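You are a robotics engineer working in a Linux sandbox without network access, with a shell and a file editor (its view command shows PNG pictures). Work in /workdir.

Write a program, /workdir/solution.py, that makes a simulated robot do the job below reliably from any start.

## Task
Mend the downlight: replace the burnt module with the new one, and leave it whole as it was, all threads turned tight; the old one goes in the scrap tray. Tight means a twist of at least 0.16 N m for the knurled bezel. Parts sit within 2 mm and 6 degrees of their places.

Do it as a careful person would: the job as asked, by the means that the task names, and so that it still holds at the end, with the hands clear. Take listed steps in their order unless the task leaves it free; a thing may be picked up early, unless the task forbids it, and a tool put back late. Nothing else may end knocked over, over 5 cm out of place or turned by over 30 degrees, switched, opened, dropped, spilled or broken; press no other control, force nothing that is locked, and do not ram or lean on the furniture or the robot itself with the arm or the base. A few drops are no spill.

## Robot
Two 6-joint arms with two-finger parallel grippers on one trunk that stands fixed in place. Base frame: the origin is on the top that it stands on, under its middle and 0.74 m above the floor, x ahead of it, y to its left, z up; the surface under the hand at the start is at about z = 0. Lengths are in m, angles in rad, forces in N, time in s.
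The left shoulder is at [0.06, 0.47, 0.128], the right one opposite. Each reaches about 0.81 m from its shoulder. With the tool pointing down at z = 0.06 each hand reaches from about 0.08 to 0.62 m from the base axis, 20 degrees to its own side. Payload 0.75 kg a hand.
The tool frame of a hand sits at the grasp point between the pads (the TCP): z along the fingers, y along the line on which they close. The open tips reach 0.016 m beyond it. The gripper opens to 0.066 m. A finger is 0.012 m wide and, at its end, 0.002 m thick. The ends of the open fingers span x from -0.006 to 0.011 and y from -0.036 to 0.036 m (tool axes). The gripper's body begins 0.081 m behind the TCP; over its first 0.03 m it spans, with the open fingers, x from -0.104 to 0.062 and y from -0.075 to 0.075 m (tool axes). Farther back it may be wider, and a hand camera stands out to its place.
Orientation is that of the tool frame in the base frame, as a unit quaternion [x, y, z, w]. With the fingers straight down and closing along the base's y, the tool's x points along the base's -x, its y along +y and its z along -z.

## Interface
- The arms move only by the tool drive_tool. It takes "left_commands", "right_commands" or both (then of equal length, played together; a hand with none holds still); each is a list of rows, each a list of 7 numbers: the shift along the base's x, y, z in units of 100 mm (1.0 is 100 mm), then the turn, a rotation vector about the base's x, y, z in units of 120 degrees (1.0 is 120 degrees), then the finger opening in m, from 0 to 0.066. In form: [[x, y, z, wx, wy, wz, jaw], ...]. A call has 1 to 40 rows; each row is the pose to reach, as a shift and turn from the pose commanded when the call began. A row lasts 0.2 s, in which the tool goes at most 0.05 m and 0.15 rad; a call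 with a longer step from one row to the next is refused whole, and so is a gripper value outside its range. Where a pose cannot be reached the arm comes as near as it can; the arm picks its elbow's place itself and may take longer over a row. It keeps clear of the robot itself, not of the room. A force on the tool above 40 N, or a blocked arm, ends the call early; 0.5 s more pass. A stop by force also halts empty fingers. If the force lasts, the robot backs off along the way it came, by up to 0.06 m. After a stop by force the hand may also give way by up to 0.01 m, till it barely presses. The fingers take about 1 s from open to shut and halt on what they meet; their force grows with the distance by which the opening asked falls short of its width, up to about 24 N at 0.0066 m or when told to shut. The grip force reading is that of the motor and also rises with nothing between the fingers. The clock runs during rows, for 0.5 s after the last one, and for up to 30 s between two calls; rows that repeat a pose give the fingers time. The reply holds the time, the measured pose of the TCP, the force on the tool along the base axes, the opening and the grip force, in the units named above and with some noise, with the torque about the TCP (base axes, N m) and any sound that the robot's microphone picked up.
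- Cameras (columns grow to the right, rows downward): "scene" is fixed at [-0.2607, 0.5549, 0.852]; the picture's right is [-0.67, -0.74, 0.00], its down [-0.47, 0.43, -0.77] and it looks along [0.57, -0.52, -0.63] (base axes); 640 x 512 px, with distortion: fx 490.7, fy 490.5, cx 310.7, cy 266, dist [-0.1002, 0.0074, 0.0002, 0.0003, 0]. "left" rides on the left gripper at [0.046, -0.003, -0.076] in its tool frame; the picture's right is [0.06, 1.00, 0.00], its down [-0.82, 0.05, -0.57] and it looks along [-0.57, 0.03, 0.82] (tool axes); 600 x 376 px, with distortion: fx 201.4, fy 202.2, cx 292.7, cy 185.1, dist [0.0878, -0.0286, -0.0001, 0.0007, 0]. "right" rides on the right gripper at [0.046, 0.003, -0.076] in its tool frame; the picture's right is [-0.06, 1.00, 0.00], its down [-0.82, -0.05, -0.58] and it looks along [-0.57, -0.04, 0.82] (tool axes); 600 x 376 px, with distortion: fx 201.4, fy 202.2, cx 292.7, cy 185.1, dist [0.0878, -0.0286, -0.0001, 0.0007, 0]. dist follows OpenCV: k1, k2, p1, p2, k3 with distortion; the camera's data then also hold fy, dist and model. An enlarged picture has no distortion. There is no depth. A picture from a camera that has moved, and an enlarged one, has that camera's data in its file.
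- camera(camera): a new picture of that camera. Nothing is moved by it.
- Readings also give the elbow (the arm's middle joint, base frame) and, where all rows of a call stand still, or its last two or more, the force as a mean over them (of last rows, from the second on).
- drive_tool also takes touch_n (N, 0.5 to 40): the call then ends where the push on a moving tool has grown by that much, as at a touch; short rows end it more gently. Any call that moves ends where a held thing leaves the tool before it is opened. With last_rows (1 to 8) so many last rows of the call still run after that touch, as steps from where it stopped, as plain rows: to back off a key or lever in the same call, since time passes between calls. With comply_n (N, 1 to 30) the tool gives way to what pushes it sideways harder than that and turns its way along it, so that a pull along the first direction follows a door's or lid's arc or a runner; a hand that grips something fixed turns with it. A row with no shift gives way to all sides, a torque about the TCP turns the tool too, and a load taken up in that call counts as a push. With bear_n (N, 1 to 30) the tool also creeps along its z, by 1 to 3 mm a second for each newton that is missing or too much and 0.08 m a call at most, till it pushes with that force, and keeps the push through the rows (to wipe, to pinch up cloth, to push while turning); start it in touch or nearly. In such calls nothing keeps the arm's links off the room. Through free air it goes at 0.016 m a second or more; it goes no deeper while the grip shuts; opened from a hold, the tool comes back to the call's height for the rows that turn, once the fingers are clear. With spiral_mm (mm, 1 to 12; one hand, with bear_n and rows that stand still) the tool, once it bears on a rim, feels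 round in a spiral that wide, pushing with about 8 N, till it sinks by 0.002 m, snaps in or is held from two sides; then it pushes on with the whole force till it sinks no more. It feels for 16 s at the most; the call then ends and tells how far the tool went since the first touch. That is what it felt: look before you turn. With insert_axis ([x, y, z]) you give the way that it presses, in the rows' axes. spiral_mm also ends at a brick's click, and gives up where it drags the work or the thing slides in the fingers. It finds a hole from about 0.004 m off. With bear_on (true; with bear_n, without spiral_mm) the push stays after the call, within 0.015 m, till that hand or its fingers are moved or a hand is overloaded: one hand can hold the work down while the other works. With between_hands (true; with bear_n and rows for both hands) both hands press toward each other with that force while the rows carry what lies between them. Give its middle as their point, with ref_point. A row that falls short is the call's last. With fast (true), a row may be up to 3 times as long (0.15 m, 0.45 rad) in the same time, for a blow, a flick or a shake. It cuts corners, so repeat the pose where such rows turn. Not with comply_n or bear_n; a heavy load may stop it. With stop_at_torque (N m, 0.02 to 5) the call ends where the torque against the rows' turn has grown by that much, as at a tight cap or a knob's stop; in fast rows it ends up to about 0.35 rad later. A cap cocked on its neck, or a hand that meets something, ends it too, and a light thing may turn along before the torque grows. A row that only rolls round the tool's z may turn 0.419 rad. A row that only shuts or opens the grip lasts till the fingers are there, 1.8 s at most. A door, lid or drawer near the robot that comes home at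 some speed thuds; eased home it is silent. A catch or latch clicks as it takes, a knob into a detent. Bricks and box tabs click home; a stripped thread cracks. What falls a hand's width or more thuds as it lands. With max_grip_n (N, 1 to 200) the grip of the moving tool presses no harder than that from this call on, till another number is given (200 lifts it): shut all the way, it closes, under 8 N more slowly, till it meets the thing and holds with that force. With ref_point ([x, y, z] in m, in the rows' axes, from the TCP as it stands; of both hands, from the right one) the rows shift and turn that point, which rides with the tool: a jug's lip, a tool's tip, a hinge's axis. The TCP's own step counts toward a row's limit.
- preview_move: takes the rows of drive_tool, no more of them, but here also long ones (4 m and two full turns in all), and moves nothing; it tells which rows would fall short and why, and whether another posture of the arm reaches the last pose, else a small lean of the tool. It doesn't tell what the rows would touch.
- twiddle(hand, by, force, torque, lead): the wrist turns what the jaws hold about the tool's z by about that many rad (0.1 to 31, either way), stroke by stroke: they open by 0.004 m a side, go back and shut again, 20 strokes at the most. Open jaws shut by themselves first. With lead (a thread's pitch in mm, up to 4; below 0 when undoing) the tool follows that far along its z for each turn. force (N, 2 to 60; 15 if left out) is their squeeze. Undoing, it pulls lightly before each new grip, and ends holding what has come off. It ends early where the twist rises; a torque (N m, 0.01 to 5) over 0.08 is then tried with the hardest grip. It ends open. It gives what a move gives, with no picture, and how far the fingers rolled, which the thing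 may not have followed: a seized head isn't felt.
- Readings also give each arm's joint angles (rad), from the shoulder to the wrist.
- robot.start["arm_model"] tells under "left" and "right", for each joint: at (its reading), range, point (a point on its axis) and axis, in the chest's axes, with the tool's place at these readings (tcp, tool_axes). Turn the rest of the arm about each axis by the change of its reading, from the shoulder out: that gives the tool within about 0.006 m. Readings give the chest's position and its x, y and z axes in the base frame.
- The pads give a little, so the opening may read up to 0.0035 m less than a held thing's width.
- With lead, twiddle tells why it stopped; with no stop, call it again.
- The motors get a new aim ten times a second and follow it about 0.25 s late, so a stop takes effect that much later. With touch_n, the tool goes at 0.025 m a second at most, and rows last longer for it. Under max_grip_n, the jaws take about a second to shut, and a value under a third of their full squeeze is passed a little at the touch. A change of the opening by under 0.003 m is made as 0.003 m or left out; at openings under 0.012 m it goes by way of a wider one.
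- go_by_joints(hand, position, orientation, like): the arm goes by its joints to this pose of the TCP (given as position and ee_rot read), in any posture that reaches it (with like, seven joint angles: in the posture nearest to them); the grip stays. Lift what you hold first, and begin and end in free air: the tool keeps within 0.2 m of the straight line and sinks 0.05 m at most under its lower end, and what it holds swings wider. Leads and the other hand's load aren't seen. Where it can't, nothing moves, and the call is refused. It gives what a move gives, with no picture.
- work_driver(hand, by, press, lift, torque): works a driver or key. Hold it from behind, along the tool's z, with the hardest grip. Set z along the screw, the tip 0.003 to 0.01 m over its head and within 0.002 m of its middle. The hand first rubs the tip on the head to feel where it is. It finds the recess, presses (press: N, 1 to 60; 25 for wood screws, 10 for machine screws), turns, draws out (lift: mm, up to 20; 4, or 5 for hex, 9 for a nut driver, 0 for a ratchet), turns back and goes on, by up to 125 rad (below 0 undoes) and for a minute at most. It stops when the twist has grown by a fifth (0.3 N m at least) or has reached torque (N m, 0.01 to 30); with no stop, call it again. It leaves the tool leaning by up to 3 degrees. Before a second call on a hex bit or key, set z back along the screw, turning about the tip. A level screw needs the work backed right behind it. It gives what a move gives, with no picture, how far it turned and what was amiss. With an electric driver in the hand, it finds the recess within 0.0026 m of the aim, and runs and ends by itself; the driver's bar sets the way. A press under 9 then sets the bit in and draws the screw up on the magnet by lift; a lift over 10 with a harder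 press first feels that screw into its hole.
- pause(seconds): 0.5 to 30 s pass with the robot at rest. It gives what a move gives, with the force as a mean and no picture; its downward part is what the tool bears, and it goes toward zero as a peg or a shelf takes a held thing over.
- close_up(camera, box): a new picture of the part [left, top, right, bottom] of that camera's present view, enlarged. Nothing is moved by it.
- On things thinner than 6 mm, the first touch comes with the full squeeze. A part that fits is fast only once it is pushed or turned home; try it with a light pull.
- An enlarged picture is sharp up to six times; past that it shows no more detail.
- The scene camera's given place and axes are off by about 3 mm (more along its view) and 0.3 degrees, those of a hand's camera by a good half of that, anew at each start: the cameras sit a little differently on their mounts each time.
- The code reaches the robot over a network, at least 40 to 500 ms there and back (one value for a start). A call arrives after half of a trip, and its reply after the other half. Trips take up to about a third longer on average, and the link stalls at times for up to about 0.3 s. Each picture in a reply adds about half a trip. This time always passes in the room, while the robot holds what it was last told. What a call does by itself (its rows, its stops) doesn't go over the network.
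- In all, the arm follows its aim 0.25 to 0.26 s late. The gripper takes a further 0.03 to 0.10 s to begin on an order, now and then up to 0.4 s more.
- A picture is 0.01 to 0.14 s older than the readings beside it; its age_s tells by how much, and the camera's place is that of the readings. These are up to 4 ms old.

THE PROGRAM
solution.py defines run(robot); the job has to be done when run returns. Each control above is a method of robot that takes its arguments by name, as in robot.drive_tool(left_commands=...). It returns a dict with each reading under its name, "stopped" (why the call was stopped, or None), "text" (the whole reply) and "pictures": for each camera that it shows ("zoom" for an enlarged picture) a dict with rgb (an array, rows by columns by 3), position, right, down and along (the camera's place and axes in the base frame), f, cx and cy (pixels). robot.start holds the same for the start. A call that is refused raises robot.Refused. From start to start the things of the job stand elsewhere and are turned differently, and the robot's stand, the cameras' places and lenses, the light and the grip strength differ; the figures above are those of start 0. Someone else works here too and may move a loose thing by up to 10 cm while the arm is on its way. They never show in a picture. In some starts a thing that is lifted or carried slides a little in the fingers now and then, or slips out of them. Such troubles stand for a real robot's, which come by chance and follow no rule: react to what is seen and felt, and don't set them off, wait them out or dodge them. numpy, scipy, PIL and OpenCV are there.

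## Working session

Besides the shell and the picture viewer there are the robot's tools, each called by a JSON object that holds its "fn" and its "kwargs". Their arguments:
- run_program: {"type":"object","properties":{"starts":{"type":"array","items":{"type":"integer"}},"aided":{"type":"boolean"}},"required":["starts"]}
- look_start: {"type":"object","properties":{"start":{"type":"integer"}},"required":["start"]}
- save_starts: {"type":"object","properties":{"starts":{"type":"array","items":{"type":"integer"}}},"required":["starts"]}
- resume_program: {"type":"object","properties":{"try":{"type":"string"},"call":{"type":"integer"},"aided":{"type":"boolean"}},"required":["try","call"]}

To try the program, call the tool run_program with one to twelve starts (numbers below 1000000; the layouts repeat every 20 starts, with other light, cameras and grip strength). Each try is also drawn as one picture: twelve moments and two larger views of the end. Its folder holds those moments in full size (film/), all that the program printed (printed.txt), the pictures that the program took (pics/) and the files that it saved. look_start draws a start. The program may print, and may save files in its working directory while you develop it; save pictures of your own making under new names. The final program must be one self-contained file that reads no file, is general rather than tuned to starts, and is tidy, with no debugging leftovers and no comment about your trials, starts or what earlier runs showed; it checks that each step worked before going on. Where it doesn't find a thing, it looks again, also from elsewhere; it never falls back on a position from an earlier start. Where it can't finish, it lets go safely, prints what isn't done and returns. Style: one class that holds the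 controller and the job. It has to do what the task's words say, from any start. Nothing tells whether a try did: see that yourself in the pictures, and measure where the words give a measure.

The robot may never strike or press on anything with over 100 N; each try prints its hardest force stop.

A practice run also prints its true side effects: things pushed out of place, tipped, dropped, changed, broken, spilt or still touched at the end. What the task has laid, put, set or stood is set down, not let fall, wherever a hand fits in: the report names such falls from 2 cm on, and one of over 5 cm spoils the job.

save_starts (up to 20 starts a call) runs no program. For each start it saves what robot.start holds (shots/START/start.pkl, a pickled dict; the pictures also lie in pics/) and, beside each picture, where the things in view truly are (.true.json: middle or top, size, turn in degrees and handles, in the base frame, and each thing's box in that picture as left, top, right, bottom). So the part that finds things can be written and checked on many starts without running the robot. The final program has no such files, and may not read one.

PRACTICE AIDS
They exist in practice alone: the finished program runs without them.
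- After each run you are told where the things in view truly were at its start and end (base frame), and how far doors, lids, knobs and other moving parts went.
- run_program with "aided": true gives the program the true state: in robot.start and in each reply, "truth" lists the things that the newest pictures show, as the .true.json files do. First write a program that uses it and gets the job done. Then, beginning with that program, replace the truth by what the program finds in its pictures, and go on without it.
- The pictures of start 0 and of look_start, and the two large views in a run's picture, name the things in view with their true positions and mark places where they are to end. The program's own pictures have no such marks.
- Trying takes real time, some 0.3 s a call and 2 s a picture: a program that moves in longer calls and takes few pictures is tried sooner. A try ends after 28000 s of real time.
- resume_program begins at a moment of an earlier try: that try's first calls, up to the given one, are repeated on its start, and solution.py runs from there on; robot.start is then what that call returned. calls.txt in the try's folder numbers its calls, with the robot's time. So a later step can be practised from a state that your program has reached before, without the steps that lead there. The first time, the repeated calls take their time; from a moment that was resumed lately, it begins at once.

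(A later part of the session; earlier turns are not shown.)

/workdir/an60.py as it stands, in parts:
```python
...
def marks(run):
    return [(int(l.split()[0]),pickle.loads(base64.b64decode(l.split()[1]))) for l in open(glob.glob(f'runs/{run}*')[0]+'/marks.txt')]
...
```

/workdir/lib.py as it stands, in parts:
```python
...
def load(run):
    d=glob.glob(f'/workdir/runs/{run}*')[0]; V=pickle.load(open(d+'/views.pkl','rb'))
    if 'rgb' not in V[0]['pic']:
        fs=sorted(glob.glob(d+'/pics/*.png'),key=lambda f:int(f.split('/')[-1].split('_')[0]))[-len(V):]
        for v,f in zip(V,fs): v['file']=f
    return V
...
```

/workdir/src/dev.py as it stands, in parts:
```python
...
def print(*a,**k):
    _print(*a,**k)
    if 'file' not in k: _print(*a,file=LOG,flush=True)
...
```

```bash
cd /workdir; cat src/d_job.py src/z_run.py
```

```text
    # ------------------------------------------------------------ getting ready

    def survey(self):
        """Find the lamp, and choose the arm that works there."""
        rough = self.locate(LAMP)
        view = self.look("scene", rough[:3, 3] + 0.04 * UP, 0.1)
        found = fit(view, slide(view, rough, lamp_outline, 60)[0], lamp_outline, (0.02, 0.02, 0.02, 1e-4, 1e-4, 0.15),
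                    (20, 12, 6, 3))
        self.jig = frame(rough[:3, 3], UP * yaw_of(found.pose if found.share > 0.4 else rough))
        self.places = {part: shifted(self.jig, UP * part.seat) for part in (BURNT, REFLECTOR, LENS, BEZEL)}
        self.worker, self.lost_at = self.arms["left" if rough[1, 3] > -0.025 else "right"], rough[:3, 3]
        self.rest(self.other(self.worker))

    def sight_jig(self, arm, rough):
        """Correct an arm's model by a look at the jig, if that is made out."""
        view, guesses = self.look(arm.side, self.jig[:3, 3] + 0.04 * UP, 0.09 if rough else 0.065), [self.jig]
        if rough:
            turns = np.vstack([(0, 0, 0), 0.08 * np.eye(3), -0.08 * np.eye(3)])
            guesses = [slide(view, self.jig @ frame(turn=turn), lamp_outline, 70)[0] for turn in turns]
        found = best_of([fit(view, guess, lamp_outline, reaches=(12, 8, 4, 3, 3) if rough else (8, 4, 3))
                         for guess in guesses], 0.8 if rough else 0.6)
        return found and self.correct(arm, view, found, self.jig, [1e-4] * 3 + [1e-3] * 3) is not None

    def calibrate(self):
        """Learn the working arm's errors by looking at the jig from several sides."""
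        arm, middle = self.worker, self.jig[:3, 3]
        bearing, sightings = self.bearing(arm, middle), 0
        self.rest(self.other(arm))
        self.uncalibrate(arm)
        for heading, lean, offset in 2 * [
                (0, 0.2, (-0.02, 0, 0.16)), (0, 0.3, (0, 0, 0.125)), (0.8, 0.4, (-0.05, -0.05, 0.14)),
                (-0.8, 0.4, (-0.05, 0.05, 0.14)), (-2, 0, (0, 0, 0.125)), (2, 0, (0, 0, 0.125)), (0, 0, (0, 0, 0.125))]:
            point = place(frame(middle, UP * bearing), offset) + UP * (0 if sightings else 0.01)
            self.travel(arm, tool_pose(point, bearing + heading, lean))
            if (sightings and self.sight_jig(arm, rough=False)) or self.sight_jig(arm, rough=True):
                sightings += 1
            if sightings >= 6 and heading == lean == 0:
                self.calibrated = True
                return
        raise RuntimeError("the hand's camera does not make out the jig")

    # ------------------------------------------------------------ taking

    def placer(self, part):
        """The arm that puts a part where it belongs."""
        if part is BURNT:
            return min(self.arms.values(), key=lambda arm: apart(self.tray[:3, 3], arm.shoulder))
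        return self.worker

    def taker(self, part, point):
        """The arm that takes a part from a place: the one that puts it where it belongs, if it reaches that far."""
        if self.at_lamp(point):
            return self.worker
        return min(self.arms.values(),
                   key=lambda arm: (max(REACH, apart(point, arm.shoulder)), arm is not self.placer(part)))

    def opening(self, part, point):
        return OPEN if self.at_lamp(point) else min(OPEN, 2 * part.radius + 0.017)

    def crowding(self, tool, points, posts):
        """A cost for a hand that comes near posts, the trunk or the unknown things at the back of the bench."""
        outside, back = place(tool, points), max(place(tool, PADS)[0] + 0.02, self.jig[0, 3] + 0.07)
        astray = max(0, 0.075 - apart(outside, 0).min(), (outside @ (1, 0, -0.7)).max() - back)
        return 1000 * max(0, lift(outside, posts, 0.003, 3)) + 100 * astray

    def grasps(self, arm, part, pose):
        """The costs and tool poses of the ways to take a part, the best first.

        A good one has room and a clear view, differs from those tried, and lets the part be seated or righted."""
        point = place(pose, UP * (part.hold if tilt_of(pose) < 1 else part.waist))
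        point[2] = max(point[2], base_of(part, pose)[2] + 0.009)
        bearing, posts, points = self.bearing(arm, point), self.obstacles(but=part), hull(self.opening(part, point))
        sightline, options = np.linspace(PADS, arm.mount[:3, 3] - HOVER * UP, 8)[1:], []
        for heading in bearing + np.linspace(-2.6, 2.6, 53):
            for lean in LEANS[0] + 0.02, -0.3, 0, LEAN, 0.6, LEANS[1] - 0.01:
                tool = tool_pose((0, 0, 0), heading, lean)
                square = swing(tool[:3, 1], unit(tool[:3, 1] - pose[:3, 2] * (pose[:3, 2] @ tool[:3, 1])))
                if norm(square) < 0.35:
                    tool = frame(point, square) @ tool
                    cost = laying(part, pose[:3, 2] @ tool[:3, :3])[0] + 3 * norm(square) ** 2
                    cost += 0.1 * (heading - bearing) ** 2 + 0.5 * (lean - LEAN) ** 2
                    cost += self.crowding(tool, points, posts)
                    cost += 100 * max(0, lift(place(tool, sightline), posts, 0.015, 10))
                    cost += 4 * sum(likeness(tool, tried) for tried in self.tried)
                    if part is NEW and arm is self.worker:
                        at_pins = heading + self.pin_turn(pose) - self.bearing(arm, self.jig[:3, 3])
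                        cost += 0.5 * wrap(at_pins, np.pi) ** 2
                    options.append((cost, tool))
        options.sort(key=itemgetter(0))
        return ((cost, tool) for cost, tool in options if is_easy(self.joints_for(arm, tool)))

    def best_grasp(self, arm, part, pose):
        for _, tool in self.grasps(arm, part, pose):
            return tool
        raise RuntimeError(f"the {part.name} is out of reach")

    def approach(self, arm, part, pose):
        """Hover over a part and see how it lies; gives its pose and the tool's for it, or None if it has gone."""
        goal = self.best_grasp(arm, part, pose)
        for _ in range(3):
            self.hop(arm, goal @ frame(-HOVER * UP))
            self.lost_at, before = middle_of(part, pose), goal
            seen = self.sight(arm.side, self.lost_at)
            if not seen:
                self.forget(part)
                self.tried.append(goal)
                self.bare.append(self.lost_at)
                return None
            top, pose = self.uppermost(seen)
            if top is not part:
                return None
            goal = self.best_grasp(arm, part, pose)
            if likeness(before, goal) > 0.75:
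                break
        return pose, goal

    def grasp(self, arm, part, pose, goal):
        """Come down round a part and shut the fingers on it, with their tips just clear of what it lies on."""
        self.forget(part)
        self.tried.append(goal)
        self.travel(arm, shifted(goal, UP * (post_of(part, pose)[2] + 0.012 - place(goal, PADS)[2])))
        short = self.creep(arm, goal, 0.007)
        if short > 0.004:
            raise RuntimeError(f"the fingers meet something on their way to the {part.name}")
        if short > 0.001:
            goal = shifted(goal, UP * (short + 0.0015))
            self.creep(arm, goal)
        self.settle(arm, goal, 0.001)
        self.grip(arm, 0)
        if not self.holds(arm, part):
            raise RuntimeError(f"the fingers missed the {part.name}")
        arm.part, arm.held = part, inv(self.hand(arm)) @ pose

    def take(self, wanted):
        """Pick up a part from the lamp or the bench, or first what lies on it."""
        part, pose = self.uppermost(wanted)
        point = middle_of(part, pose)
        arm = self.taker(part, point)
        self.rest(self.other(arm))
        arm.jaw = self.opening(part, point)
        plan = self.approach(arm, part, pose)
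        if plan:
            self.grasp(arm, part, *plan)
            start, nested = self.hand(arm), (part.entry - part.seat) * self.at_lamp(point)
            if self.creep(arm, shifted(start, UP * (nested + 0.012)), 0.005) > 0.006 and nested:
                self.creep(arm, start)
                self.screwed = part is BEZEL
                self.release(arm)
                raise RuntimeError(f"the {part.name} is stuck")
            self.check_hold(arm)
            self.tried, self.bare = [], []

    # ------------------------------------------------------------ putting down

    def handy(self, arm):
        """Whether the part in a hand is held so that it can go to its place."""
        return laying(arm.part, arm.held[:3, 2])[0] < 0.2

    def free_spot(self, arm, relay=False):
        """A bare place on the bench near the lamp; for a relay, one that both arms reach."""
        spots, middle, posts = grid((0.13, 0.45), (-0.45, 0.45), 0.01), self.jig[:3, 3], self.obstacles()
        clutter = coverage(self.look("scene"), spots, ("not green", np.vstack([ring(0.02, 0), ring(0.05, 0)])))
        cost, room = apart(spots, middle) + 0.3 * clutter, 0.07 if self.handy(arm) else 0.14
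        limits = [(apart(spots[:, None, :2], posts[:, :2]) - posts[:, 3]).min(1) - room,
                  middle[0] - 0.02 - spots[:, 0], apart(spots, 0) - 0.1 - room]
        for user in self.arms.values() if relay else [arm]:
            limits += [REACH - 0.02 - apart(spots, user.shoulder), apart(spots, user.shoulder) - 0.24]
        if not relay:
            cost += 0.5 * np.maximum(0, REACH - apart(spots, self.other(arm).shoulder))
        return spots[(cost - 30 * np.minimum(0, limits).sum(0)).argmin()]

    def carrying(self, arm, point, heading=None):
        """The tool pose that has the held part standing on a point, facing as it does or another way.

        Over the lamp, the new module's holes are in line with the pins."""
        up = laying(arm.part, arm.held[:3, 2])[1]
        tool = tool_pose(point, heading_of(self.hand(arm)) if heading is None else heading, lean_of(up))
        pose = frame(turn=swing(tool[:3, :3] @ up, UP)) @ tool @ arm.held
        if arm.part is NEW and self.at_lamp(point):
            pose = frame(turn=UP * self.pin_turn(pose)) @ pose
        return stood(arm.part, pose, point) @ inv(arm.held)

    def facing(self, arm, point):
        """The way to face at a point: along the arm if it can, or as suits the next grasp of a part to be righted."""
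        part, bearing = arm.part, self.bearing(arm, point)

        def cost(heading):
            tool = self.carrying(arm, point, heading)
            q = self.joints_for(arm, tool)
            effort = 0.1 * (heading - bearing) ** 2 + 0.3 * q[3] ** 2 + 100 * (not is_easy(q))
            if self.handy(arm) or not is_easy(q):
                return effort
            pose = stood(part, tool @ arm.held, point * LEVEL)
            regrasp = next(self.grasps(self.taker(part, point), part, pose), [30])[0]
            return effort + regrasp + self.crowding(pose @ inv(arm.held), hull(OPEN), self.obstacles())

        return min(bearing + np.linspace(-2.4, 2.4, 13), key=cost)

    def carry_to(self, arm, point):
        """Carry the held part to a point, and level it there if it has turned a little in the fingers."""
        for _ in range(3):
            self.hop(arm, self.carrying(arm, point, self.facing(arm, point)))
            if self.handy(arm):
                self.check_hold(arm)
            if not self.handy(arm) or norm(self.miss(arm, self.carrying(arm, point))[1]) < 0.04:
                return
            self.rise(arm, 0.008)

    def let_go(self, arm):
        """Open the fingers and rise clear of what they held."""
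        part, arm.part = arm.part, None
        if arm.jaw == 0:
            self.grip(arm, min(OPEN, 2 * part.radius + 0.014) if part else OPEN)
        self.creep(arm, shifted(self.hand(arm), UP * ((part or BEZEL).radius + 0.002)), 0.008)
        self.rise(arm, 0.018)

    def release(self, arm):
        """Leave the held part where it stands."""
        pose = self.hand(arm) @ arm.held
        self.places.update(pieces(arm.part, pose))
        self.lost_at = middle_of(arm.part, pose)
        self.let_go(arm)

    def set_down(self, arm, point):
        """Lower the held part on to a level surface, let it go and see how it stands."""
        self.carry_to(arm, point + 0.014 * UP)
        exact = arm is self.worker and self.handy(arm)
        if self.creep(arm, self.carrying(arm, point - UP * (0 if exact else 0.004))) > 0.012:
            raise RuntimeError(f"something is in the way of the {arm.part.name}")
        part = arm.part
        self.release(arm)
        if not self.sight(arm.side, self.lost_at):
            self.forget(part)

    def scrap(self, arm):
        """Lay the held module in the tray, if that is still at its place."""
        point = self.tray[:3, 3]
        self.carry_to(arm, point + 0.06 * UP)
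        self.tray = None
        self.tray = self.locate(TRAY, arm.side)
        if apart(self.tray[:3, 3], point) < 0.015:
            self.set_down(arm, self.tray[:3, 3] + TRAY_FLOOR * UP)

    def seat(self, arm):
        """Put the held part in its place on the lamp, unless it has turned too far in the fingers."""
        part, middle = arm.part, self.jig[:3, 3]
        for offset in (0, 0, 0), (0, 0, 0), *ring(0.001, 0, 4):
            self.carry_to(arm, middle + UP * (part.entry + 0.018))
            if not self.handy(arm):
                return
            entry = self.carrying(arm, middle + offset + UP * (part.entry + 0.003))
            if self.creep(arm, entry) > 0.004:
                raise RuntimeError(f"something is in the way of the {part.name}")
            self.settle(arm, entry, 0.0006)
            if self.creep(arm, shifted(entry, UP * (part.seat - part.entry - 0.003)), 0.003) < 0.0022:
                self.release(arm)
                self.review()
                return
            self.creep(arm, shifted(entry, UP * 0.005))
            self.rise(arm, 0.01)
        raise RuntimeError(f"the {part.name} does not go home")

    def deliver(self, arm):
        """Put the held part where it belongs; or else on the bench, to wait, to be righted or for the other arm."""
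        relay = arm is not self.placer(arm.part)
        if relay or not self.handy(arm) or not (arm.part is BURNT or self.is_due(arm.part)):
            self.set_down(arm, self.free_spot(arm, relay))
        elif arm.part is BURNT:
            self.scrap(arm)
        else:
            self.seat(arm)

    # ------------------------------------------------------------ the thread

    def clasp(self, arm, height, roll):
        """Take the bezel on the lamp with the hand upright and its last joint at an angle."""
        point = self.jig[:3, 3] + UP * (height + BEZEL.hold)
        bearing, arm.jaw = self.bearing(arm, point), OPEN
        goal = tool_pose(point, bearing - roll)
        if norm(self.miss(arm, goal)[0]) > 0.008:
            self.hop(arm, tool_pose(point + 0.04 * UP, bearing))
            self.roll(arm, roll - arm.q[5])
            self.travel(arm, shifted(goal, 0.03 * UP))
            self.creep(arm, goal, 0.007)
        else:
            self.roll(arm, roll - arm.q[5])
        self.settle(arm, goal, 0.001)
        self.grip(arm, 0)
        if not self.holds(arm, BEZEL):
            raise RuntimeError("the fingers missed the bezel")

    def unclasp(self, arm, guess):
        """Open the hand, turn it to the front and measure the height of the bezel."""
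        self.grip(arm, OPEN)
        for roll in 0, 0.8, -0.8:
            self.roll(arm, roll - arm.q[5])
            pose = self.inspect(arm, BEZEL, shifted(self.jig, UP * guess))
            if pose is not None:
                self.places[BEZEL] = pose
                return pose[2, 3]
        raise RuntimeError("the bezel is not seen on the lamp")

    def unscrew(self):
        """Turn the bezel out until it stops rising."""
        arm, height = self.worker, TIGHT_HEIGHT
        for _ in range(8):
            self.clasp(arm, height, ROLL_LIMIT)
            self.roll(arm, -2 * ROLL_LIMIT, 0.2)
            before, height = height, self.unclasp(arm, height + 0.001)
            if height > BEZEL.seat - 0.001 and height - before < 0.0009:
                self.screwed = False
                return self.let_go(arm)
        raise RuntimeError("the bezel does not come loose")

    def snug(self, arm, wanted):
        """Turn on in small steps until the twist is as wanted or the fingers slip; gives the twist reached."""
        start, twists = self.hand(arm), [0, 0]
        while len(twists) < 16 and np.mean(twists[-2:]) < wanted and arm.q[5] < ROLL_LIMIT + 0.1:
            self.roll(arm, 0.05)
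            if norm(self.miss(arm, start)[0][:2]) > 0.002:
                break
            twists.append(self.twist(arm))
        return np.convolve(twists, [0.5, 0.5]).max()

    def tighten(self):
        """Turn the bezel in until it is down and the twist has grown well beyond that of the running thread."""
        arm, height, running, wanted = self.worker, self.places[BEZEL][2, 3], [], 1.5 * TIGHT_TWIST
        self.screwed = True
        for _ in range(9):
            self.clasp(arm, height, -ROLL_LIMIT)
            growth = 0
            if self.roll(arm, 2 * ROLL_LIMIT, 0.2, stop_at_torque=0.1):
                idle = np.median(running or [0.1])
                growth = self.snug(arm, idle + wanted) - idle
            else:
                running.append(self.twist(arm))
            height = self.unclasp(arm, max(TIGHT_HEIGHT, height - 0.001))
            if growth >= wanted and height < TIGHT_HEIGHT + 0.001:
                self.tight = True
                print(f"The bezel is down and holds a twist of over {growth:.2f} N m.")
                return self.let_go(arm)
            if growth >= wanted:
                break
            if growth > TIGHT_TWIST / 2:
                wanted = max(TIGHT_TWIST, wanted - 0.03)
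        self.unscrew()
        self.take(BEZEL)
        raise RuntimeError("the bezel does not screw down tight")

    # ------------------------------------------------------------ the job

    def step(self):
        """Do the next thing that the places of the parts call for."""
        if self.jig is None:
            self.survey()
        elif self.tray is None:
            self.tray = self.locate(TRAY)
        elif self.holder():
            self.deliver(self.holder())
        elif self.missing():
            self.find()
        elif not self.calibrated:
            self.calibrate()
        elif not self.in_order() and self.screwed and BEZEL in self.stack():
            self.unscrew()
        elif not self.in_order():
            self.take(self.stack()[-1])
        elif not self.scrapped():
            self.take(BURNT)
        elif len(self.stack()) < len(MENDED):
            self.take(MENDED[len(self.stack())])
        else:
            self.tighten()

    def unload(self, arm):
        """Put down a part that may hang anywhere in the fingers, feeling for the bench."""
        self.creep(arm, shifted(self.hand(arm), 0.025 * UP), 0.008)
        spot = self.free_spot(arm)
        self.hop(arm, self.carrying(arm, spot + 0.035 * UP, self.facing(arm, spot)), spare=0.025)
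        self.creep(arm, self.carrying(arm, spot - 0.004 * UP))

    def free_hands(self):
        """Put down what is still held, and get the hands into free air."""
        self.ask("pause", seconds=1)
        for arm in self.arms.values():
            if arm.part and self.width(arm) > 0.01:
                self.unload(arm)
            if arm.part:
                self.lost_at = place(self.hand(arm), PADS)
            if arm.jaw == 0 or self.hand(arm)[2, 3] < 0.11:
                self.let_go(arm)

    def recover(self):
        self.free_hands()
        if self.calibrated:
            self.uncalibrate(self.other(self.worker))
            self.review()

    def withdraw(self):
        self.free_hands()
        for arm in self.arms.values():
            self.rest(arm)

    def works(self, action):
        try:
            action()
        except (RuntimeError, ValueError, cv2.error) as trouble:
            print(f"Trouble: {trouble}.")
            return False
        return True

    def undone(self):
        jobs = [] if self.scrapped() else ["the burnt module is not in the scrap tray"]
        jobs += [f"the {part.name} is not fitted" for part in MENDED if self.jig is None or not self.seated(part)]
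        return jobs if self.tight else jobs + ["the bezel is not tightened on the mended lamp"]

    def mend(self):
        """Work step by step, recovering from each trouble, until the lamp is whole or there is no getting on."""
        action, troubles = self.step, 0
        for _ in range(MOST_STEPS):
            if self.works(action):
                action = self.step
            else:
                action, troubles = self.recover, troubles + 1
            if self.tight or troubles > MOST_TROUBLES:
                break
        for _ in range(3):
            if self.works(self.withdraw):
                break
        print("Not done: " + "; ".join(self.undone()) + "." if self.undone() else "The downlight is mended.")


def run(robot):
    Mender(robot).mend()
```

```bash
cd /workdir; cat src/dev.py src/x9.py src/x7.py src/x10.py; cat b.sh fin.sh sm.sh lg.sh ed.py an60.py lib.py show.py jq.py t42.sh
```

```text
import pickle, base64
np.set_printoptions(precision=2, suppress=True, linewidth=170)
NAMED={p.name:p for p in PARTS}
LOG=open('log.txt','w'); _print=print
def print(*a,**k):
    _print(*a,**k)
    if 'file' not in k: _print(*a,file=LOG,flush=True)
_recognise=recognise; LAST={}
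def recognise(view,points,reach,vague):
    f=_recognise(view,points,reach,vague); LAST.update(found=f,points=points,reach=reach); return f
class Dev(Mender):
    def __init__(s, robot, load=None):
        s.log=[]; s.views=[]; s.n=0; s.depth=0; s.k=0
        if load:
            d=pickle.loads(base64.b64decode(load)); s.__dict__.update(d); s.robot=robot; s.state=dict(robot.start); s.depth=0
            s.places={NAMED[n]:p for n,p in s.places.items()}
            for a in s.arms.values(): a.part=a.part and NAMED[a.part]
            for k,l in s.lenses.items(): l['rgb']=np.zeros(l['rgb'],np.uint8)
            s.ask('pause',seconds=.5)
        else: super().__init__(robot)
    def p(s,*a): print(f'{s.n:3d} {s.state.get("clock",0):5.0f}'+'  '*s.depth,*a,file=LOG,flush=True)
    def ask(s, control, **a):
        r=super().ask(control, **a); s.n+=1
        s.log.append((control,a,{k:v for k,v in r.items() if k not in('pictures','text')}))
        x=[l for l in r['text'].split('\n') if l and not l.startswith(('left','right','chest','clock')) and control in('drive_tool','pause')]
        if x: s.p('>>',x)
        return r
    def mark(s):
        d={k:v for k,v in s.__dict__.items() if k not in('robot','state','log','views','places','arms','worker')}
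        d['arms']={k:SimpleNamespace(**{**vars(a),'part':a.part and a.part.name}) for k,a in s.arms.items()}; d['worker']=s.worker and d['arms'][s.worker.side]
        d['places']={p.name:x for p,x in s.places.items()}
        d['lenses']={k:{**l,'rgb':np.shape(l['rgb'])} for k,l in s.lenses.items()}
        open('marks.txt','a').write(f'{s.n} '+base64.b64encode(pickle.dumps(d)).decode()+'\n')
    def works(s,action):
        s.mark(); s.p('====',action.__name__,{p.name[:4]:(middle_of(p,x)*1e3).round().astype(int).tolist()+[round(np.degrees(tilt_of(x)))] for p,x in s.places.items()}); return super().works(action)
    def look(s,camera,centre=None,radius=0.):
        v=super().look(camera,centre,radius); s.views.append(dict(n=s.n,tag=camera,pic={k:x for k,x in v.lens.items() if k!='rgb'},pose=v.pose,jig=s.jig,centre=centre)); return v
    def told(s,part,pose): return f'{part.name} at {(base_of(part,pose)-s.jig[:3,3]*s.at_lamp(pose[:3,3]))*1e3} tilt {np.degrees(tilt_of(pose)):.1f} yaw {np.degrees(yaw_of(pose)):.1f}'
    def sight(s,camera,point,reach=.02):
        LAST.clear(); r=super().sight(camera,point,reach); f=LAST.get('found')
        if LAST: s.views[-1].update(points={p.name:x for p,x in LAST['points'].items()},reach=reach,part=f and f.part.name,found=f and f.pose)
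        s.p('sight',camera,point*1e3,[p.name[:4] for p in LAST.get('points',[])],f and f'share {f.share:.2f} score {f.score:.0f} '+s.told(f.part,f.pose)); return r
    def scan(s,camera,part):
        s.p('scan',camera,part.name); k=len(s.views); posts=s.obstacles(lamp=BEZEL.seat+BEZEL.height)
        try: return super().scan(camera,part)
        finally: s.views[k].update(scan=part.name,posts=posts,near=s.lost_at)
    def inspect(s,arm,part,guess):
        pose=super().inspect(arm,part,guess); s.views[-1].update(part=part.name,guess=guess,found=pose)
        s.p('inspect',None if pose is None else s.told(part,pose)+f' d {(middle_of(part,pose)-middle_of(part,guess))*1e3} {np.degrees(norm(pose[:3,2]-guess[:3,2])):.1f}'); return pose
    def correct(s,arm,view,found,known,leeway):
        h=s.hand(arm); r=super().correct(arm,view,found,known,leeway); s.p('correct',r is not None,f'share {found.share:.2f}',twist_of(inv(h)@s.hand(arm))*1e3); return r
    def locate(s,thing,first='scene'):
        r=super().locate(thing,first); s.p('locate',thing.name,r[:2,3]*1e3,round(np.degrees(yaw_of(r)))); return r
    def nudge(s,arm,shift,turn):
        super().nudge(arm,shift,turn); s.say(arm,'. %5.1f'%(shift[2]*1e3),s.tip(arm))
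    def grip(s,arm,o): super().grip(arm,o); s.say(arm,'grip')
    def roll(s,arm,angle,pace=.4,**o): r=super().roll(arm,angle,pace,**o); s.say(arm,'roll %.2f'%angle); return r
    def travel(s,arm,goal,height=None): super().travel(arm,goal,height); s.say(arm,'travel err %s'%((s.hand(arm)-goal)[:3,3]*1e3).round(1))
    def say(s,arm,t='',point=PADS):
        T=s.hand(arm); h=arm.side; P=T@arm.held if arm.part else T
        s.p(t,h[0],((place(T,point)-(0 if s.jig is None else s.jig[:3,3]))*1e3).round(1),'tilt',np.degrees(P[:2,2]).round(1),'q6 %.2f'%arm.q[5],'F',s.state[h+'_contact_force'],'M',s.state[h+'_ft_torque'],'w',s.state[h+'_grip_width'])
    def save(s): pickle.dump(s.log,open('log.pkl','wb')); pickle.dump(s.views,open('views.pkl','wb'))
def traced(name):
    def f(s,*a,**k):
        s.p(name.upper(),*[getattr(x,'name',None) or getattr(x,'side',None) or (x if isinstance(x,(str,float)) else x*1e3 if np.shape(x)==(3,) else '') for x in a]); s.depth+=1
        try: return getattr(Mender,name)(s,*a,**k)
        finally: s.depth-=1
    setattr(Dev,name,f)
for n_ in 'survey calibrate approach grasp take let_go set_down scrap seat unload review clasp unscrew tighten snug find rest settle creep'.split(): traced(n_)
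class Faulty(Dev):
    def plan(s):
        s.rng=np.random.default_rng(int(abs(s.state['left_position'][0]*1e4+s.state['right_position'][1]*1e8))+SEED); s.leg=0
        s.faults=set(s.rng.choice(6,2,replace=False).tolist())
    def deliver(s,arm):
        leg=s.leg; s.leg+=1
        if leg not in s.faults: return super().deliver(arm)
        r=s.rng; m=s.jig[:3,3]; b=s.bearing(arm,m); mode=r.choice(['edge','tumble'])
        if arm is not s.worker: mode='tumble'; m=s.hand(arm)[:3,3]*LEVEL
        a=r.uniform(0,6.28); way=np.array([np.cos(a),np.sin(a),0])
        if mode=='edge':
            top=max([NEW.entry]+[post_of(p,s.places[p])[2] for p in s.stack()])
            tool=s.carrying(arm,m+way*r.uniform(.005,.045)+UP*(top+r.uniform(.008,.02)),b)
        else:
            way[0]=-abs(way[0]); tool=tool_pose(m+way*r.uniform(.08,.13)+UP*r.uniform(.07,.11),b,r.choice([-.5,-.3,.7,.9]))
        s.hop(arm,tool); print('FAULT',mode,arm.part.name,((place(s.hand(arm),PADS)-s.jig[:3,3])*1e3).round())
        s.grip(arm,OPEN); s.grip(arm,0)
        raise RuntimeError('dropped')
SEED=1
def run(robot):
    s=Faulty(robot); s.plan()
    try: s.mend()
    finally: s.save()
def run(robot):
    s=Dev(robot)
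    try: s.mend()
    finally: s.save()
def run(robot):
    s=Dev(robot); a=s.arms['left']
    def show(t,r=None):
        p=forward(a,a.q)[0]; c=forward(a,a.aim)[0]
        _print(t,'q',a.q,'pos',p[:3,3]*1e3,'aim-q',(c-p)[:3,3]*1e3,np.degrees(turn_of(c@inv(p))))
        if r: _print('    ',[l for l in r['text'].split('\n') if l and not l.startswith(('left','right','chest','clock'))],r['stopped'])
    def joints(pose):
        q=inverse(a,pose,a.q); like=np.insert(q*a.signs,2,0)
        r=s.ask('go_by_joints',hand='left',position=pose[:3,3].tolist(),orientation=Rotation.from_matrix(pose[:3,:3]).as_quat().tolist(),like=like.tolist())
        a.aim=q; show('joints',r); s.ask('pause',seconds=1); show('pause')
    show('start')
    home=tool_pose((.27,.47,.26),0); far=tool_pose((.55,.45,.2),0,.25)
    s.travel(a,home); show('home'); s.travel(a,far); show('far'); s.travel(a,home); show('home')
    joints(home); joints(far); joints(home)
    s.travel(a,far); show('far'); s.travel(a,home); show('home')
    r=s.ask('drive_tool',left_commands=[[.4*k,0,0,0,0,0,.066] for k in range(1,13)]); show('out',r)
    r=s.ask('drive_tool',left_commands=[[-.4*k,0,0,0,0,0,.066] for k in range(1,5)]); show('in 160',r)
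    joints(home); joints(far)
    r=s.ask('drive_tool',left_commands=[[-.1*k,0,0,0,0,0,.066] for k in range(1,10)],touch_n=.5); show('touch',r)
    s.ask('pause',seconds=2); show('pause')
    r=s.ask('drive_tool',left_commands=[[-.1,0,0,0,0,0,.066]]*3); show('-10',r)
    r=s.ask('drive_tool',left_commands=[[-.1,0,0,0,0,0,.066]]*3); show('-10',r)
    joints(home)
#!/bin/bash
cd /workdir/src; cat a_geom.py b_vision.py c_ctl.py $( [ -f d_job.py ] && echo d_job.py ) dev.py "$@" > ../solution.py; python -m py_compile ../solution.py
#!/bin/bash
cd /workdir/src; cat a_geom.py b_vision.py c_ctl.py d_job.py z_run.py > ../mine/final.py; python -m py_compile ../mine/final.py
#!/bin/bash
# sm.sh run [from to]: the log without the single moves
./lg.sh $1 ${2:-0} ${3:-99999} ${4:-170} | grep -v -E '^ ?[0-9]+ [0-9]+ (\. |travel|roll|grip|SETTLE|CREEP|REST|LET_GO|CLASP|GRASP|APPROACH|SNUG|correct True)'
#!/bin/bash
# lg.sh run from to
awk -v a=$2 -v b=$3 '{n=$1+0; if($1 ~ /^[0-9]+$/) cur=n; if(cur>=a && cur<=b) print}' /workdir/runs/$1*/log.txt | sed 's/  */ /g; s/\[ /[/g; s/array//g' | cut -c1-${4:-150}
class F:
    def __init__(s,n): s.n='/workdir/src/'+n; s.s=open(s.n).read()
    def rep(s,a,b):
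        assert s.s.count(a)==1,(s.s.count(a),a)
        s.s=s.s.replace(a,b); s.w()
    def cut(s,a,b,new):
        i=s.s.index(a); j=s.s.index(b,i) if b else len(s.s)
        s.s=s.s[:i]+new+s.s[j:]; s.w()
    def w(s): open(s.n,'w').write(s.s)
A,B,C,D,V=map(F,('a_geom.py','b_vision.py','c_ctl.py','d_job.py','dev.py'))
import pickle,base64,glob,sys
src=''.join(open(f'src/{f}.py').read() for f in 'a_geom b_vision c_ctl d_job'.split()); exec(src)
np.set_printoptions(precision=2,suppress=True,linewidth=170)
def marks(run):
    return [(int(l.split()[0]),pickle.loads(base64.b64decode(l.split()[1]))) for l in open(glob.glob(f'runs/{run}*')[0]+'/marks.txt')]
def mender(d):
    s=Mender.__new__(Mender); s.__dict__.update(d); N={p.name:p for p in PARTS}
    s.places={N[n]:p for n,p in s.places.items()}
    for a in s.arms.values(): a.part=a.part and N[a.part]
    return s
if __name__=='__main__':
    D=[]
    for r in glob.glob('runs/03[12]*'):
        for n,d in marks(r[5:]):
            for a in d['arms'].values(): D.append((np.abs(a.aim-a.q).max(),r,n))
    D.sort(reverse=True); print([ (round(a,3),r[5:],n) for a,r,n in D if '032_start25' not in r][:8], np.median([d[0] for d in D]))
    s=mender(dict(marks('032_start25'))[183]); a=s.arms['left']; b=s.bearing(a,s.jig[:3,3])
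    for lean in -.5,-.3,.7,.9:
        g=tool_pose(s.jig[:3,3]+(-.131,.054,.078),b,lean); q=s.joints_for(a,g); print(lean,q,twist_of(inv(g)@true_tool(a,q,a.errors))*1e3)
import pickle,sys,glob,json
exec(open('/workdir/src/a_geom.py').read()); exec(open('/workdir/src/b_vision.py').read())
from PIL import Image, ImageDraw
np.set_printoptions(precision=2, suppress=True, linewidth=170)
def load(run):
    d=glob.glob(f'/workdir/runs/{run}*')[0]; V=pickle.load(open(d+'/views.pkl','rb'))
    if 'rgb' not in V[0]['pic']:
        fs=sorted(glob.glob(d+'/pics/*.png'),key=lambda f:int(f.split('/')[-1].split('_')[0]))[-len(V):]
        for v,f in zip(V,fs): v['file']=f
    return V
def vw(v):
    return make_view(v['pic'] if 'rgb' in v['pic'] else {**v['pic'],'rgb':np.array(Image.open(v['file']).convert('RGB'))},v['pose'])
def overlay(view,pose,outline,reach=3,sc=2,im=None):
    im=im or Image.fromarray(np.clip(view.image,0,255).astype(np.uint8)).resize(tuple(sc*np.array(view.light.shape[::-1])),Image.BICUBIC); d=ImageDraw.Draw(im)
    seen=inv(view.pose)@pose
    pts,pix,nor,w=match_edges(view,seen,outline,reach); p0=project(view.lens,place(seen,pts)) if len(pts) else []
    for a,b,ww in zip(p0,pix,w):
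        a=(a+.5)*sc; ok=ww>.3 and norm(a/sc-.5-b)<1.2
        d.ellipse([a[0]-1.5,a[1]-1.5,a[0]+1.5,a[1]+1.5],fill=(0,255,255) if ok else (255,0,255) if ww>.3 else (255,0,0))
    return im
def montage(ims,out,cols=3,sc=.5):
    w=int(max(i.width for i in ims)*sc);h=int(max(i.height for i in ims)*sc)
    M=Image.new('RGB',(w*cols,h*((len(ims)+cols-1)//cols)))
    for k,i in enumerate(ims): M.paste(i.resize((int(i.width*sc),int(i.height*sc)),Image.LANCZOS),((k%cols)*w,(k//cols)*h))
    M.save(out)
def ortho(view,centre,z,half=.03,res=1e-4):
    g=np.arange(-half,half,res); X,Y=np.meshgrid(g,-g)
    P=np.stack([X+centre[0],Y+centre[1],X*0+z],-1)
    return sample(view.image,project(view.lens,place(inv(view.pose),P)))
from scipy.optimize import least_squares
def bundle(views,poses,make,P,free,rounds=(6,4,3,3),sp=(.001,)*3+(.01,)*3,tag=''):
    """make(P)->outline; P dict in mm"""
    P=dict(P); X=np.zeros((len(views),6)); sp=np.array(sp)
    for i,(v,p) in enumerate(zip(views,poses)):
        X[i]=twist_of(inv(p)@fit(v,p,make(P),sp*3,reaches=(4,3)).pose)
    for reach in rounds:
        obs=[]
        for i,(v,p) in enumerate(zip(views,poses)):
            seen=inv(v.pose)@p@frame(X[i,:3],X[i,3:]); eye=inv(seen)[:3,3]; O=make(P)(eye)
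            D={k:make({**P,k:P[k]+1e-4})(eye) for k in free}
            for j,e in enumerate(O):
                pts,pix,nor,w=match_edges(v,seen,lambda _:[e],reach)
                if not len(pts): continue
                idx=[norm(e[0][0]-q,axis=1).argmin() for q in pts]
                d=np.stack([(D[k][j][0][0][idx]-pts)/1e-4 if len(D[k][j][0][0])==len(e[0][0]) else 0*pts for k in free],-1)
                obs.append((i,j,pts,pix,nor,w,d))
        def res(x,split=False):
            dp=x[:len(free)]; Y=x[len(free):].reshape(-1,6)*sp; R=[]
            for i,j,pts,pix,nor,w,d in obs:
                seen=inv(views[i].pose)@poses[i]@frame(Y[i,:3],Y[i,3:])
                R.append(((project(views[i].lens,place(seen,pts+d@dp))-pix)*nor).sum(1)*(1 if split else np.sqrt(w)))
            return R if split else np.concatenate(R+[.3*x[len(free):],dp*.3])
        x=least_squares(res,np.r_[np.zeros(len(free)),(X/sp).ravel()],loss='cauchy',f_scale=.5).x
        for k,d in zip(free,x): P[k]+=d
        X=x[len(free):].reshape(-1,6)*sp
    R=res(x,True); print(tag,{k:round(float(P[k]),2) for k in free})
    for j in sorted({o[1] for o in obs}):
        r=np.concatenate([r for r,o in zip(R,obs) if o[1]==j]); w=np.concatenate([o[5] for o in obs if o[1]==j]); g=(np.abs(r)<1.2)&(w>.3)
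        print('  edge',j,'n',len(r),'good %.2f rms %.2f mean %.2f'%(g.mean(),np.sqrt((r[g]**2).mean()),r[g].mean()))

    return P,[p@frame(x[:3],x[3:]) for p,x in zip(poses,X)]
from lib import *
run=sys.argv[1]; ns=[int(x) for x in sys.argv[4:]]
V=[v for v in load(run) if v['n'] in ns]; ims=[]
for v in V:
    im=Image.open(v['file']).convert('RGB'); ImageDraw.Draw(im).text((3,3),f"{v['n']} {v['tag']}",fill=(255,0,255)); ims.append(im)
montage(ims,'mine/show.png',int(sys.argv[2]),float(sys.argv[3]))
import sys,glob,pickle,numpy as np
np.set_printoptions(precision=2,suppress=True,linewidth=170)
L=pickle.load(open(glob.glob('runs/'+sys.argv[1]+'*')[0]+'/log.pkl','rb')); side=sys.argv[2]
for n in range(int(sys.argv[3]),int(sys.argv[4])+1):
    c,a,r=L[n-1]
    if side+'_commands' in a and (len(sys.argv)<6 or len(a[side+'_commands'])>2): print(n,r['clock'],len(a[side+'_commands']),np.array(r[side+'_joint angles'])[[0,1,3,4,5,6]],r[side+'_position'],r[side+'_contact_force'],(r.get('stopped') or '')[:40])
export OMP_NUM_THREADS=1 OPENBLAS_NUM_THREADS=1; (python an42.py $1 lens; python an42.py $1 reflector) > mine/o1.txt & (python an42.py $1 bezel; python an42.py $1 "new module";  python an42.py $1 "burnt module") > mine/o2.txt; wait; cat mine/o1.txt mine/o2.txt | sed 's/  */ /g; s/ module//' | awk '/<<<|NONE/ || $7<0.7'; head -2 mine/o1.txt
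```

```bash
cd /workdir; cp -r src src_old8; cat runs/037*/printed.txt | cut -c1-260; ls runs | tail -30
```

```text
start q [-0.89  0.2   1.24 -0.    1.72 -0.88] pos [320.13 150.54 248.2 ] aim-q [-0.15  0.19  8.  ] [-0.92 -0.74 -0.01]
home q [ 0.01 -0.49  1.89 -0.    1.74  0.02] pos [267.6 472.1 272.6] aim-q [-1.45 -1.37  4.5 ] [-0.11 -0.55  0.12]
far q [-0.05  0.29  1.29  0.01  1.34 -0.06] pos [547.6 446.2 204.1] aim-q [ 4.41 -3.76 10.87] [-0.21 -1.55  0.16]
home q [ 0.   -0.49  1.88 -0.    1.74  0.01] pos [269.2 469.8 277.1] aim-q [-2.48  0.26  3.02] [ 0.03 -0.17  0.2 ]
joints q [ 0.   -0.48  1.89 -0.    1.74  0.01] pos [269.1 469.8 271.3] aim-q [0.9 0.2 0.7] [ 0.23 -0.23  0.11]
     [] None
pause q [ 0.   -0.48  1.89 -0.    1.74  0.  ] pos [269.1 469.8 270.8] aim-q [0.9 0.2 1.2] [ 0.11 -0.34  0.  ]
joints q [-0.04  0.28  1.31  0.01  1.34 -0.04] pos [543.1 452.9 201.7] aim-q [ 3.93 -2.9   9.93] [ 0.01 -1.58 -0.11]
     [] None
pause q [-0.04  0.28  1.3   0.01  1.34 -0.04] pos [543.9 452.9 202.2] aim-q [ 3.13 -2.9   9.43] [ 0.01 -1.58 -0.11]
joints q [-0.   -0.47  1.88 -0.    1.74 -0.  ] pos [272.2 469.5 269.1] aim-q [-2.2  0.5  2.9] [ 0.   -0.69 -0.11]
     [] None
pause q [-0.   -0.47  1.89 -0.    1.74 -0.  ] pos [271.6 469.6 268.6] aim-q [-1.6  0.4  3.4] [ 0.   -0.8  -0.11]
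far q [-0.05  0.28  1.29  0.01  1.34 -0.05] pos [546.8 448.7 204.8] aim-q [ 5.13 -2.64 10.23] [-0.08 -1.81  0.02]
home q [-0.   -0.49  1.87 -0.    1.74  0.  ] pos [270.  469.  276.7] aim-q [-2.45  1.7   2.37] [ 0.   -0.66 -0.04]
out q [ 0.    0.75  0.3  -0.    2.13  0.  ] pos [561.48 469.6  254.79] aim-q [-293.92    1.1    24.28] [ 0.12 -4.   -0.04]
     [] None
in 160 q [ 0.01 -0.05  1.49 -0.    1.7   0.01] pos [401.9 471.1 269. ] aim-q [-134.35   -0.4    10.07] [ 0.12 -1.81 -0.04]
     [] None
joints q [ 0.01 -0.47  1.89  0.    1.74  0.01] pos [272.  471.3 268.9] aim-q [-2.  -1.3  3.1] [-0.   -0.57  0.  ]
     [] None
pause q [ 0.01 -0.47  1.89  0.    1.74  0.01] pos [271.2 471.4 268.2] aim-q [-1.2 -1.4  3.8] [ 0.   -0.69  0.11]
joints q [-0.04  0.28  1.3   0.01  1.35 -0.04] pos [543.3 452.4 202.1] aim-q [ 3.73 -2.4   9.53] [ 0.03 -1.92 -0.23]
     [] None
pause q [-0.04  0.28  1.29  0.01  1.35 -0.04] pos [544.2 452.1 202.1] aim-q [ 2.83 -2.1   9.53] [ 0.03 -1.81 -0.23]
touch q [-0.04  0.28  1.31  0.01  1.34 -0.05] pos [543.  452.1 199.5] aim-q [ 4.03 -2.1  12.13] [-0.07 -1.92 -0.36]
     ["stopped in row 2 (left hand): the force on the tool changed by as much as was asked; the commanded pose now lies on the row's line, as far along as the tool got"] stopped in row 2 (left hand): the force on the tool changed by as much as was asked; the c
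pause q [-0.04  0.28  1.3   0.01  1.34 -0.05] pos [543.6 451.8 200. ] aim-q [ 3.43 -1.8  11.63] [-0.07 -1.81 -0.36]
-10 q [-0.04  0.26  1.34  0.01  1.33 -0.05] pos [536.4 451.9 196.3] aim-q [10.63 -1.9  15.33] [-0.09 -2.28 -0.24]
     [] None
-10 q [-0.04  0.23  1.39  0.01  1.31 -0.05] pos [526.7 451.8 196.4] aim-q [20.33 -1.8  15.23] [-0.09 -2.26 -0.24]
     [] None
joints q [-0.   -0.47  1.89  0.    1.73 -0.01] pos [272.1 469.6 269. ] aim-q [-2.1  0.4  3. ] [-0.23 -0.34 -0.11]
     [] None
pause q [-0.   -0.47  1.89  0.    1.73 -0.  ] pos [271.3 469.5 268.6] aim-q [-1.3  0.5  3.4] [-0.11 -0.46 -0.11]
034_start43
034_start44
034_start45
034_start46
034_start50
035_start61
035_start62
035_start63
035_start64
035_start65
035_start66
035_start67
035_start68
035_start69
035_start70
035_start71
035_start72
036_start32
036_start33
036_start35
036_start40
036_start42
036_start73
036_start74
036_start75
036_start76
036_start77
036_start78
036_start79
037_start32
```

```bash
cd /workdir; python - <<'E'
import pickle,glob,numpy as np
np.set_printoptions(precision=3,suppress=True,linewidth=170)
s=pickle.load(open(sorted(glob.glob('shots/*/start.pkl'))[0],'rb'))
print(s['arm_model']['left']['range']); print(s['arm_model']['right']['range'])
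L=pickle.load(open('runs/037_start32/log.pkl','rb'))
for c,a,r in L: print(c,r.get('left_joint angles'),r.get('left_position'))
E
python - <<'E'
import pickle,glob,numpy as np
np.set_printoptions(precision=2,suppress=True,linewidth=170)
for d in sorted(glob.glob('/workdir/runs/035*')):
    L=pickle.load(open(d+'/log.pkl','rb'))
    out=[]
    for side in 'left','right':
        Q=np.array([r[side+'_joint angles'] for c,a,r in L if side+'_joint angles' in r])[:,[1,3,4,5]]
        out+=[Q.min(0),Q.max(0)]
    print(d[-7:],*out)
E
```

```text
[[-3.05433, 3.05433], [-1.81514, 1.22173], [0.0, 0.0], [0.03491, 3.10669], [-3.05433, 3.05433], [-1.8326, 2.19911], [-3.05433, 3.05433]]
[[-3.05433, 3.05433], [-1.81514, 1.22173], [0.0, 0.0], [0.03491, 3.10669], [-3.05433, 3.05433], [-1.8326, 2.19911], [-3.05433, 3.05433]]
start61 [-0.51  1.62  0.    0.7 ] [0.46 1.89 0.04 1.75] [-0.51  1.34 -0.39  0.52] [0.52 2.4  0.4  1.74]
start62 [-0.51  1.75 -0.    0.58] [0.4  2.28 0.05 1.77] [-0.6   1.47 -0.45  0.47] [0.45 2.72 0.36 1.74]
start63 [-0.5   1.86 -0.06  0.55] [0.2  2.29 0.01 1.75] [-0.51  0.97 -0.39  0.64] [0.69 2.2  0.38 1.72]
start64 [-0.5   1.73  0.    0.54] [0.4  2.32 0.06 1.74] [-0.57  1.15 -0.36  0.54] [0.53 2.72 0.41 1.74]
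start65 [-0.53  1.65 -0.04  0.64] [0.46 2.13 0.01 1.78] [-0.51  1.39 -0.4   0.51] [0.49 2.42 0.4  1.74]
start66 [-0.5   1.55 -0.    0.54] [0.5  2.41 0.05 1.76] [-0.56  0.52 -0.95  0.53] [1.08 2.69 0.91 2.19]
start67 [-0.5   1.35 -0.04  0.68] [0.61 1.88 0.   1.75] [-0.49  1.38 -0.41  0.51] [0.5  2.44 0.39 1.75]
start68 [-0.5   1.53 -0.    0.67] [0.52 2.01 0.05 1.79] [-0.48  1.26 -0.32  0.5 ] [0.5  2.34 0.44 1.77]
start69 [-0.5   1.52 -0.02  0.56] [0.44 2.15 0.01 1.74] [-0.57  0.96 -0.35  0.53] [0.63 2.3  0.39 1.75]
start70 [-0.51  1.14 -0.4   0.53] [0.68 2.5  0.35 1.77] [-0.5   1.88  0.    1.75] [-0.5   1.89  0.01  1.75]
start71 [-0.44  0.84 -0.3   0.51] [0.76 2.44 0.44 1.72] [-0.5   1.89  0.    1.74] [-0.5   1.89  0.    1.75]
start72 [-0.47  0.38 -0.33  0.62] [0.92 2.24 0.39 1.88] [-0.5   1.88 -0.    1.75] [-0.5   1.89  0.    1.75]Traceback (most recent call last):
  File "<stdin>", line 5, in <module>
FileNotFoundError: [Errno 2] No such file or directory: 'runs/037_start32/log.pkl'
```

```bash
cd /workdir; python - <<'E'
import pickle,glob,numpy as np
np.set_printoptions(precision=2,suppress=True,linewidth=170)
L=pickle.load(open('runs/035_start72/log.pkl','rb'))
for n,(c,a,r) in enumerate(L,1):
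    if 'left_joint angles' in r and r['left_joint angles'][3]<0.62 and c=='drive_tool' and len(a.get('left_commands',[]))>1: print(n,np.array(r['left_joint angles'])[[0,1,3,4,5,6]],r['left_position'])
E
./sm.sh 035_start72 | grep -E "====" | cut -c1-120; python - <<'E'
import json,glob,numpy as np
for k in range(20):
    f=glob.glob(f'/workdir/shots/{k}/*scene*.true.json')
    if f:
        d=json.load(open(f[0])); 
        T=d if isinstance(d,list) else d.get('things',d)
        if k==0: print(T)
E
```

```text
15 [ 0.97  0.9   0.43  0.03  1.85 -2.05] [0.3688, 0.0084, 0.1396]
17 [0.97 0.92 0.41 0.02 1.86 1.96] [0.3712, 0.0084, 0.1336]
19 [ 0.97  0.89  0.41  0.03  1.87 -0.04] [0.3667, 0.0085, 0.1504]
22 [ 0.96  0.88  0.52  0.02  1.79 -2.79] [0.3725, 0.0114, 0.1256]
292 [ 0.97  0.88  0.49  0.03  1.82 -0.04] [0.3699, 0.0101, 0.1359]
293 [0.97 0.89 0.47 0.02 1.82 2.79] [0.3712, 0.0099, 0.1322]
 0 0 ==== step {}
 3 7 ==== step {'burn': [364, -6, 68, 0], 'refl': [364, -6, 80, 0], 'lens': [364, -6, 91, 0], 'beze': [364, -6, 79, 0]}
 4 7 ==== step {'burn': [364, -6, 68, 0], 'refl': [364, -6, 80, 0], 'lens': [364, -6, 91, 0], 'beze': [364, -6, 79, 0]}
 6 7 ==== step {'burn': [364, -6, 68, 0], 'refl': [364, -6, 80, 0], 'lens': [364, -6, 91, 0], 'beze': [364, -6, 79, 0], 
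 20 46 ==== step {'burn': [364, -6, 68, 0], 'refl': [364, -6, 80, 0], 'lens': [364, -6, 91, 0], 'beze': [364, -6, 79, 0]
 70 129 ==== step {'burn': [364, -6, 68, 0], 'refl': [364, -6, 80, 0], 'lens': [364, -6, 91, 0], 'beze': [364, -6, 79, 0
 94 153 ==== step {'burn': [364, -6, 68, 0], 'refl': [364, -6, 80, 0], 'lens': [364, -6, 91, 0], 'new ': [145, -65, 8, 0
111 170 ==== step {'burn': [364, -6, 68, 0], 'refl': [364, -6, 80, 0], 'lens': [364, -6, 91, 0], 'new ': [145, -65, 8, 0
126 187 ==== step {'burn': [364, -6, 68, 0], 'new ': [145, -65, 8, 0], 'beze': [249, 70, 26, 0]}
140 202 ==== step {'burn': [364, -6, 68, 0], 'new ': [145, -65, 8, 0], 'beze': [249, 70, 26, 0], 'refl': [240, -30, 9, 0
156 219 ==== step {'new ': [145, -65, 8, 0], 'beze': [249, 70, 26, 0], 'refl': [240, -30, 9, 0], 'lens': [240, -30, 20, 
171 240 ==== step {'new ': [145, -65, 8, 0], 'beze': [249, 70, 26, 0], 'refl': [240, -30, 9, 0], 'lens': [240, -30, 20, 
185 258 ==== step {'beze': [249, 70, 26, 0], 'refl': [240, -30, 9, 0], 'lens': [240, -30, 20, 0], 'burn': [351, 280, 11,
208 283 ==== step {'beze': [249, 70, 26, 0], 'refl': [240, -30, 9, 0], 'lens': [240, -30, 20, 0], 'burn': [351, 280, 11,
222 298 ==== step {'beze': [249, 70, 26, 0], 'burn': [351, 280, 11, 0], 'new ': [363, -5, 68, 0]}
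240 317 ==== step {'beze': [249, 70, 26, 0], 'burn': [351, 280, 11, 0], 'new ': [363, -5, 68, 0], 'refl': [364, -5, 80, 
254 332 ==== step {'burn': [351, 280, 11, 0], 'new ': [363, -5, 68, 0], 'refl': [364, -5, 80, 0], 'lens': [364, -5, 90, 
291 369 ==== step {'burn': [351, 280, 11, 0], 'new ': [363, -5, 68, 0], 'refl': [364, -5, 80, 0], 'lens': [364, -5, 90, 
341 456 ==== withdraw {'burn': [351, 280, 11, 0], 'new ': [363, -5, 68, 0], 'refl': [364, -5, 80, 0], 'lens': [364, -5, 
```

```bash
cd /workdir; python - <<'E'
from an60 import *
seen={}
for d in sorted(glob.glob('runs/03[0-6]*')):
    k=int(d.split('start')[1])%20
    try: m=marks(d[5:])
    except Exception: continue
    s=m[3][1]
    if s['jig'] is not None and s['tray'] is not None: seen.setdefault(k,[]).append((s['jig'][:2,3],s['worker'].side,s['tray'][:2,3]))
for k in sorted(seen):
    p,w,t=seen[k][-1]; print(k,p*1e3,w,'L %.3f R %.3f'%(norm(p-(.06,.47)),norm(p-(.06,-.47))),t*1e3,[ (x[0]*1e3).round().tolist() for x in seen[k]])
E
```

```text
0 [ 366.67 -145.33] right L 0.688 R 0.447 [358. 140.] [[373.0, -149.0], [362.0, -138.0], [367.0, -145.0], [367.0, -145.0]]
1 [ 366.67 -150.67] right L 0.692 R 0.443 [356. 136.] [[374.0, -152.0], [372.0, -146.0], [367.0, -151.0]]
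2 [ 258.67 -102.67] right L 0.606 R 0.418 [248. 178.] [[272.0, -94.0], [272.0, -94.0], [259.0, -103.0], [270.0, -98.0], [259.0, -103.0]]
3 [310. -48.] right L 0.575 R 0.490 [298. 232.] [[312.0, -56.0], [312.0, -56.0], [316.0, -48.0], [310.0, -48.0]]
4 [314.67 -49.33] right L 0.578 R 0.492 [308. 236.] [[326.0, -48.0], [318.0, -40.0], [318.0, -40.0], [326.0, -48.0], [315.0, -49.0]]
5 [318.67 -98.67] right L 0.625 R 0.453 [308. 186.] [[317.0, -102.0], [306.0, -96.0], [317.0, -102.0], [317.0, -102.0], [306.0, -96.0], [319.0, -99.0]]
6 [266.67 -54.67] right L 0.564 R 0.464 [254. 232.] [[274.0, -52.0], [270.0, -50.0], [274.0, -52.0], [267.0, -55.0]]
7 [ 362.67 -149.33] right L 0.689 R 0.441 [352. 136.] [[365.0, -141.0], [363.0, -149.0]]
8 [ 352. -100.] right L 0.640 R 0.471 [346. 184.] [[368.0, -102.0], [352.0, -100.0]]
9 [376. -56.] right L 0.614 R 0.521 [362. 236.] [[355.0, -47.0], [376.0, -56.0]]
10 [316.  50.] left L 0.492 R 0.580 [304. 332.] [[322.0, 42.0], [320.0, 66.0], [316.0, 50.0]]
11 [305.33  -1.33] left L 0.531 R 0.529 [294.67 281.33] [[316.0, 0.0], [305.0, -1.0]]
12 [357.33   6.67] left L 0.551 R 0.562 [346.67 290.67] [[375.0, -5.0], [357.0, 7.0], [364.0, -6.0], [357.0, 7.0]]
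13 [362.   2.] left L 0.557 R 0.560 [354. 284.] [[360.0, 0.0], [360.0, 0.0], [362.0, 2.0]]
14 [368.  -2.] left L 0.564 R 0.560 [356. 280.] [[370.0, 0.0], [384.0, -8.0], [368.0, -2.0]]
15 [304.  -2.] left L 0.531 R 0.528 [292. 280.] [[317.0, -3.0], [317.0, -3.0], [306.0, 4.0], [317.0, -3.0], [306.0, 4.0], [304.0, -2.0]]
16 [362.67   5.33] left L 0.555 R 0.564 [352. 268.] [[364.0, 4.0], [368.0, -2.0], [363.0, 5.0]]
17 [364.  56.] left L 0.514 R 0.608 [354.67 341.33] [[370.0, 48.0], [360.0, 52.0], [364.0, 56.0]]
18 [366. -48.] right L 0.602 R 0.521 [356. 234.] [[370.0, -50.0], [360.0, -36.0], [366.0, -48.0]]
19 [344. -38.] right L 0.582 R 0.517 [352. 230.] [[358.0, -44.0], [358.0, -44.0], [359.0, -53.0], [344.0, -38.0]]
```

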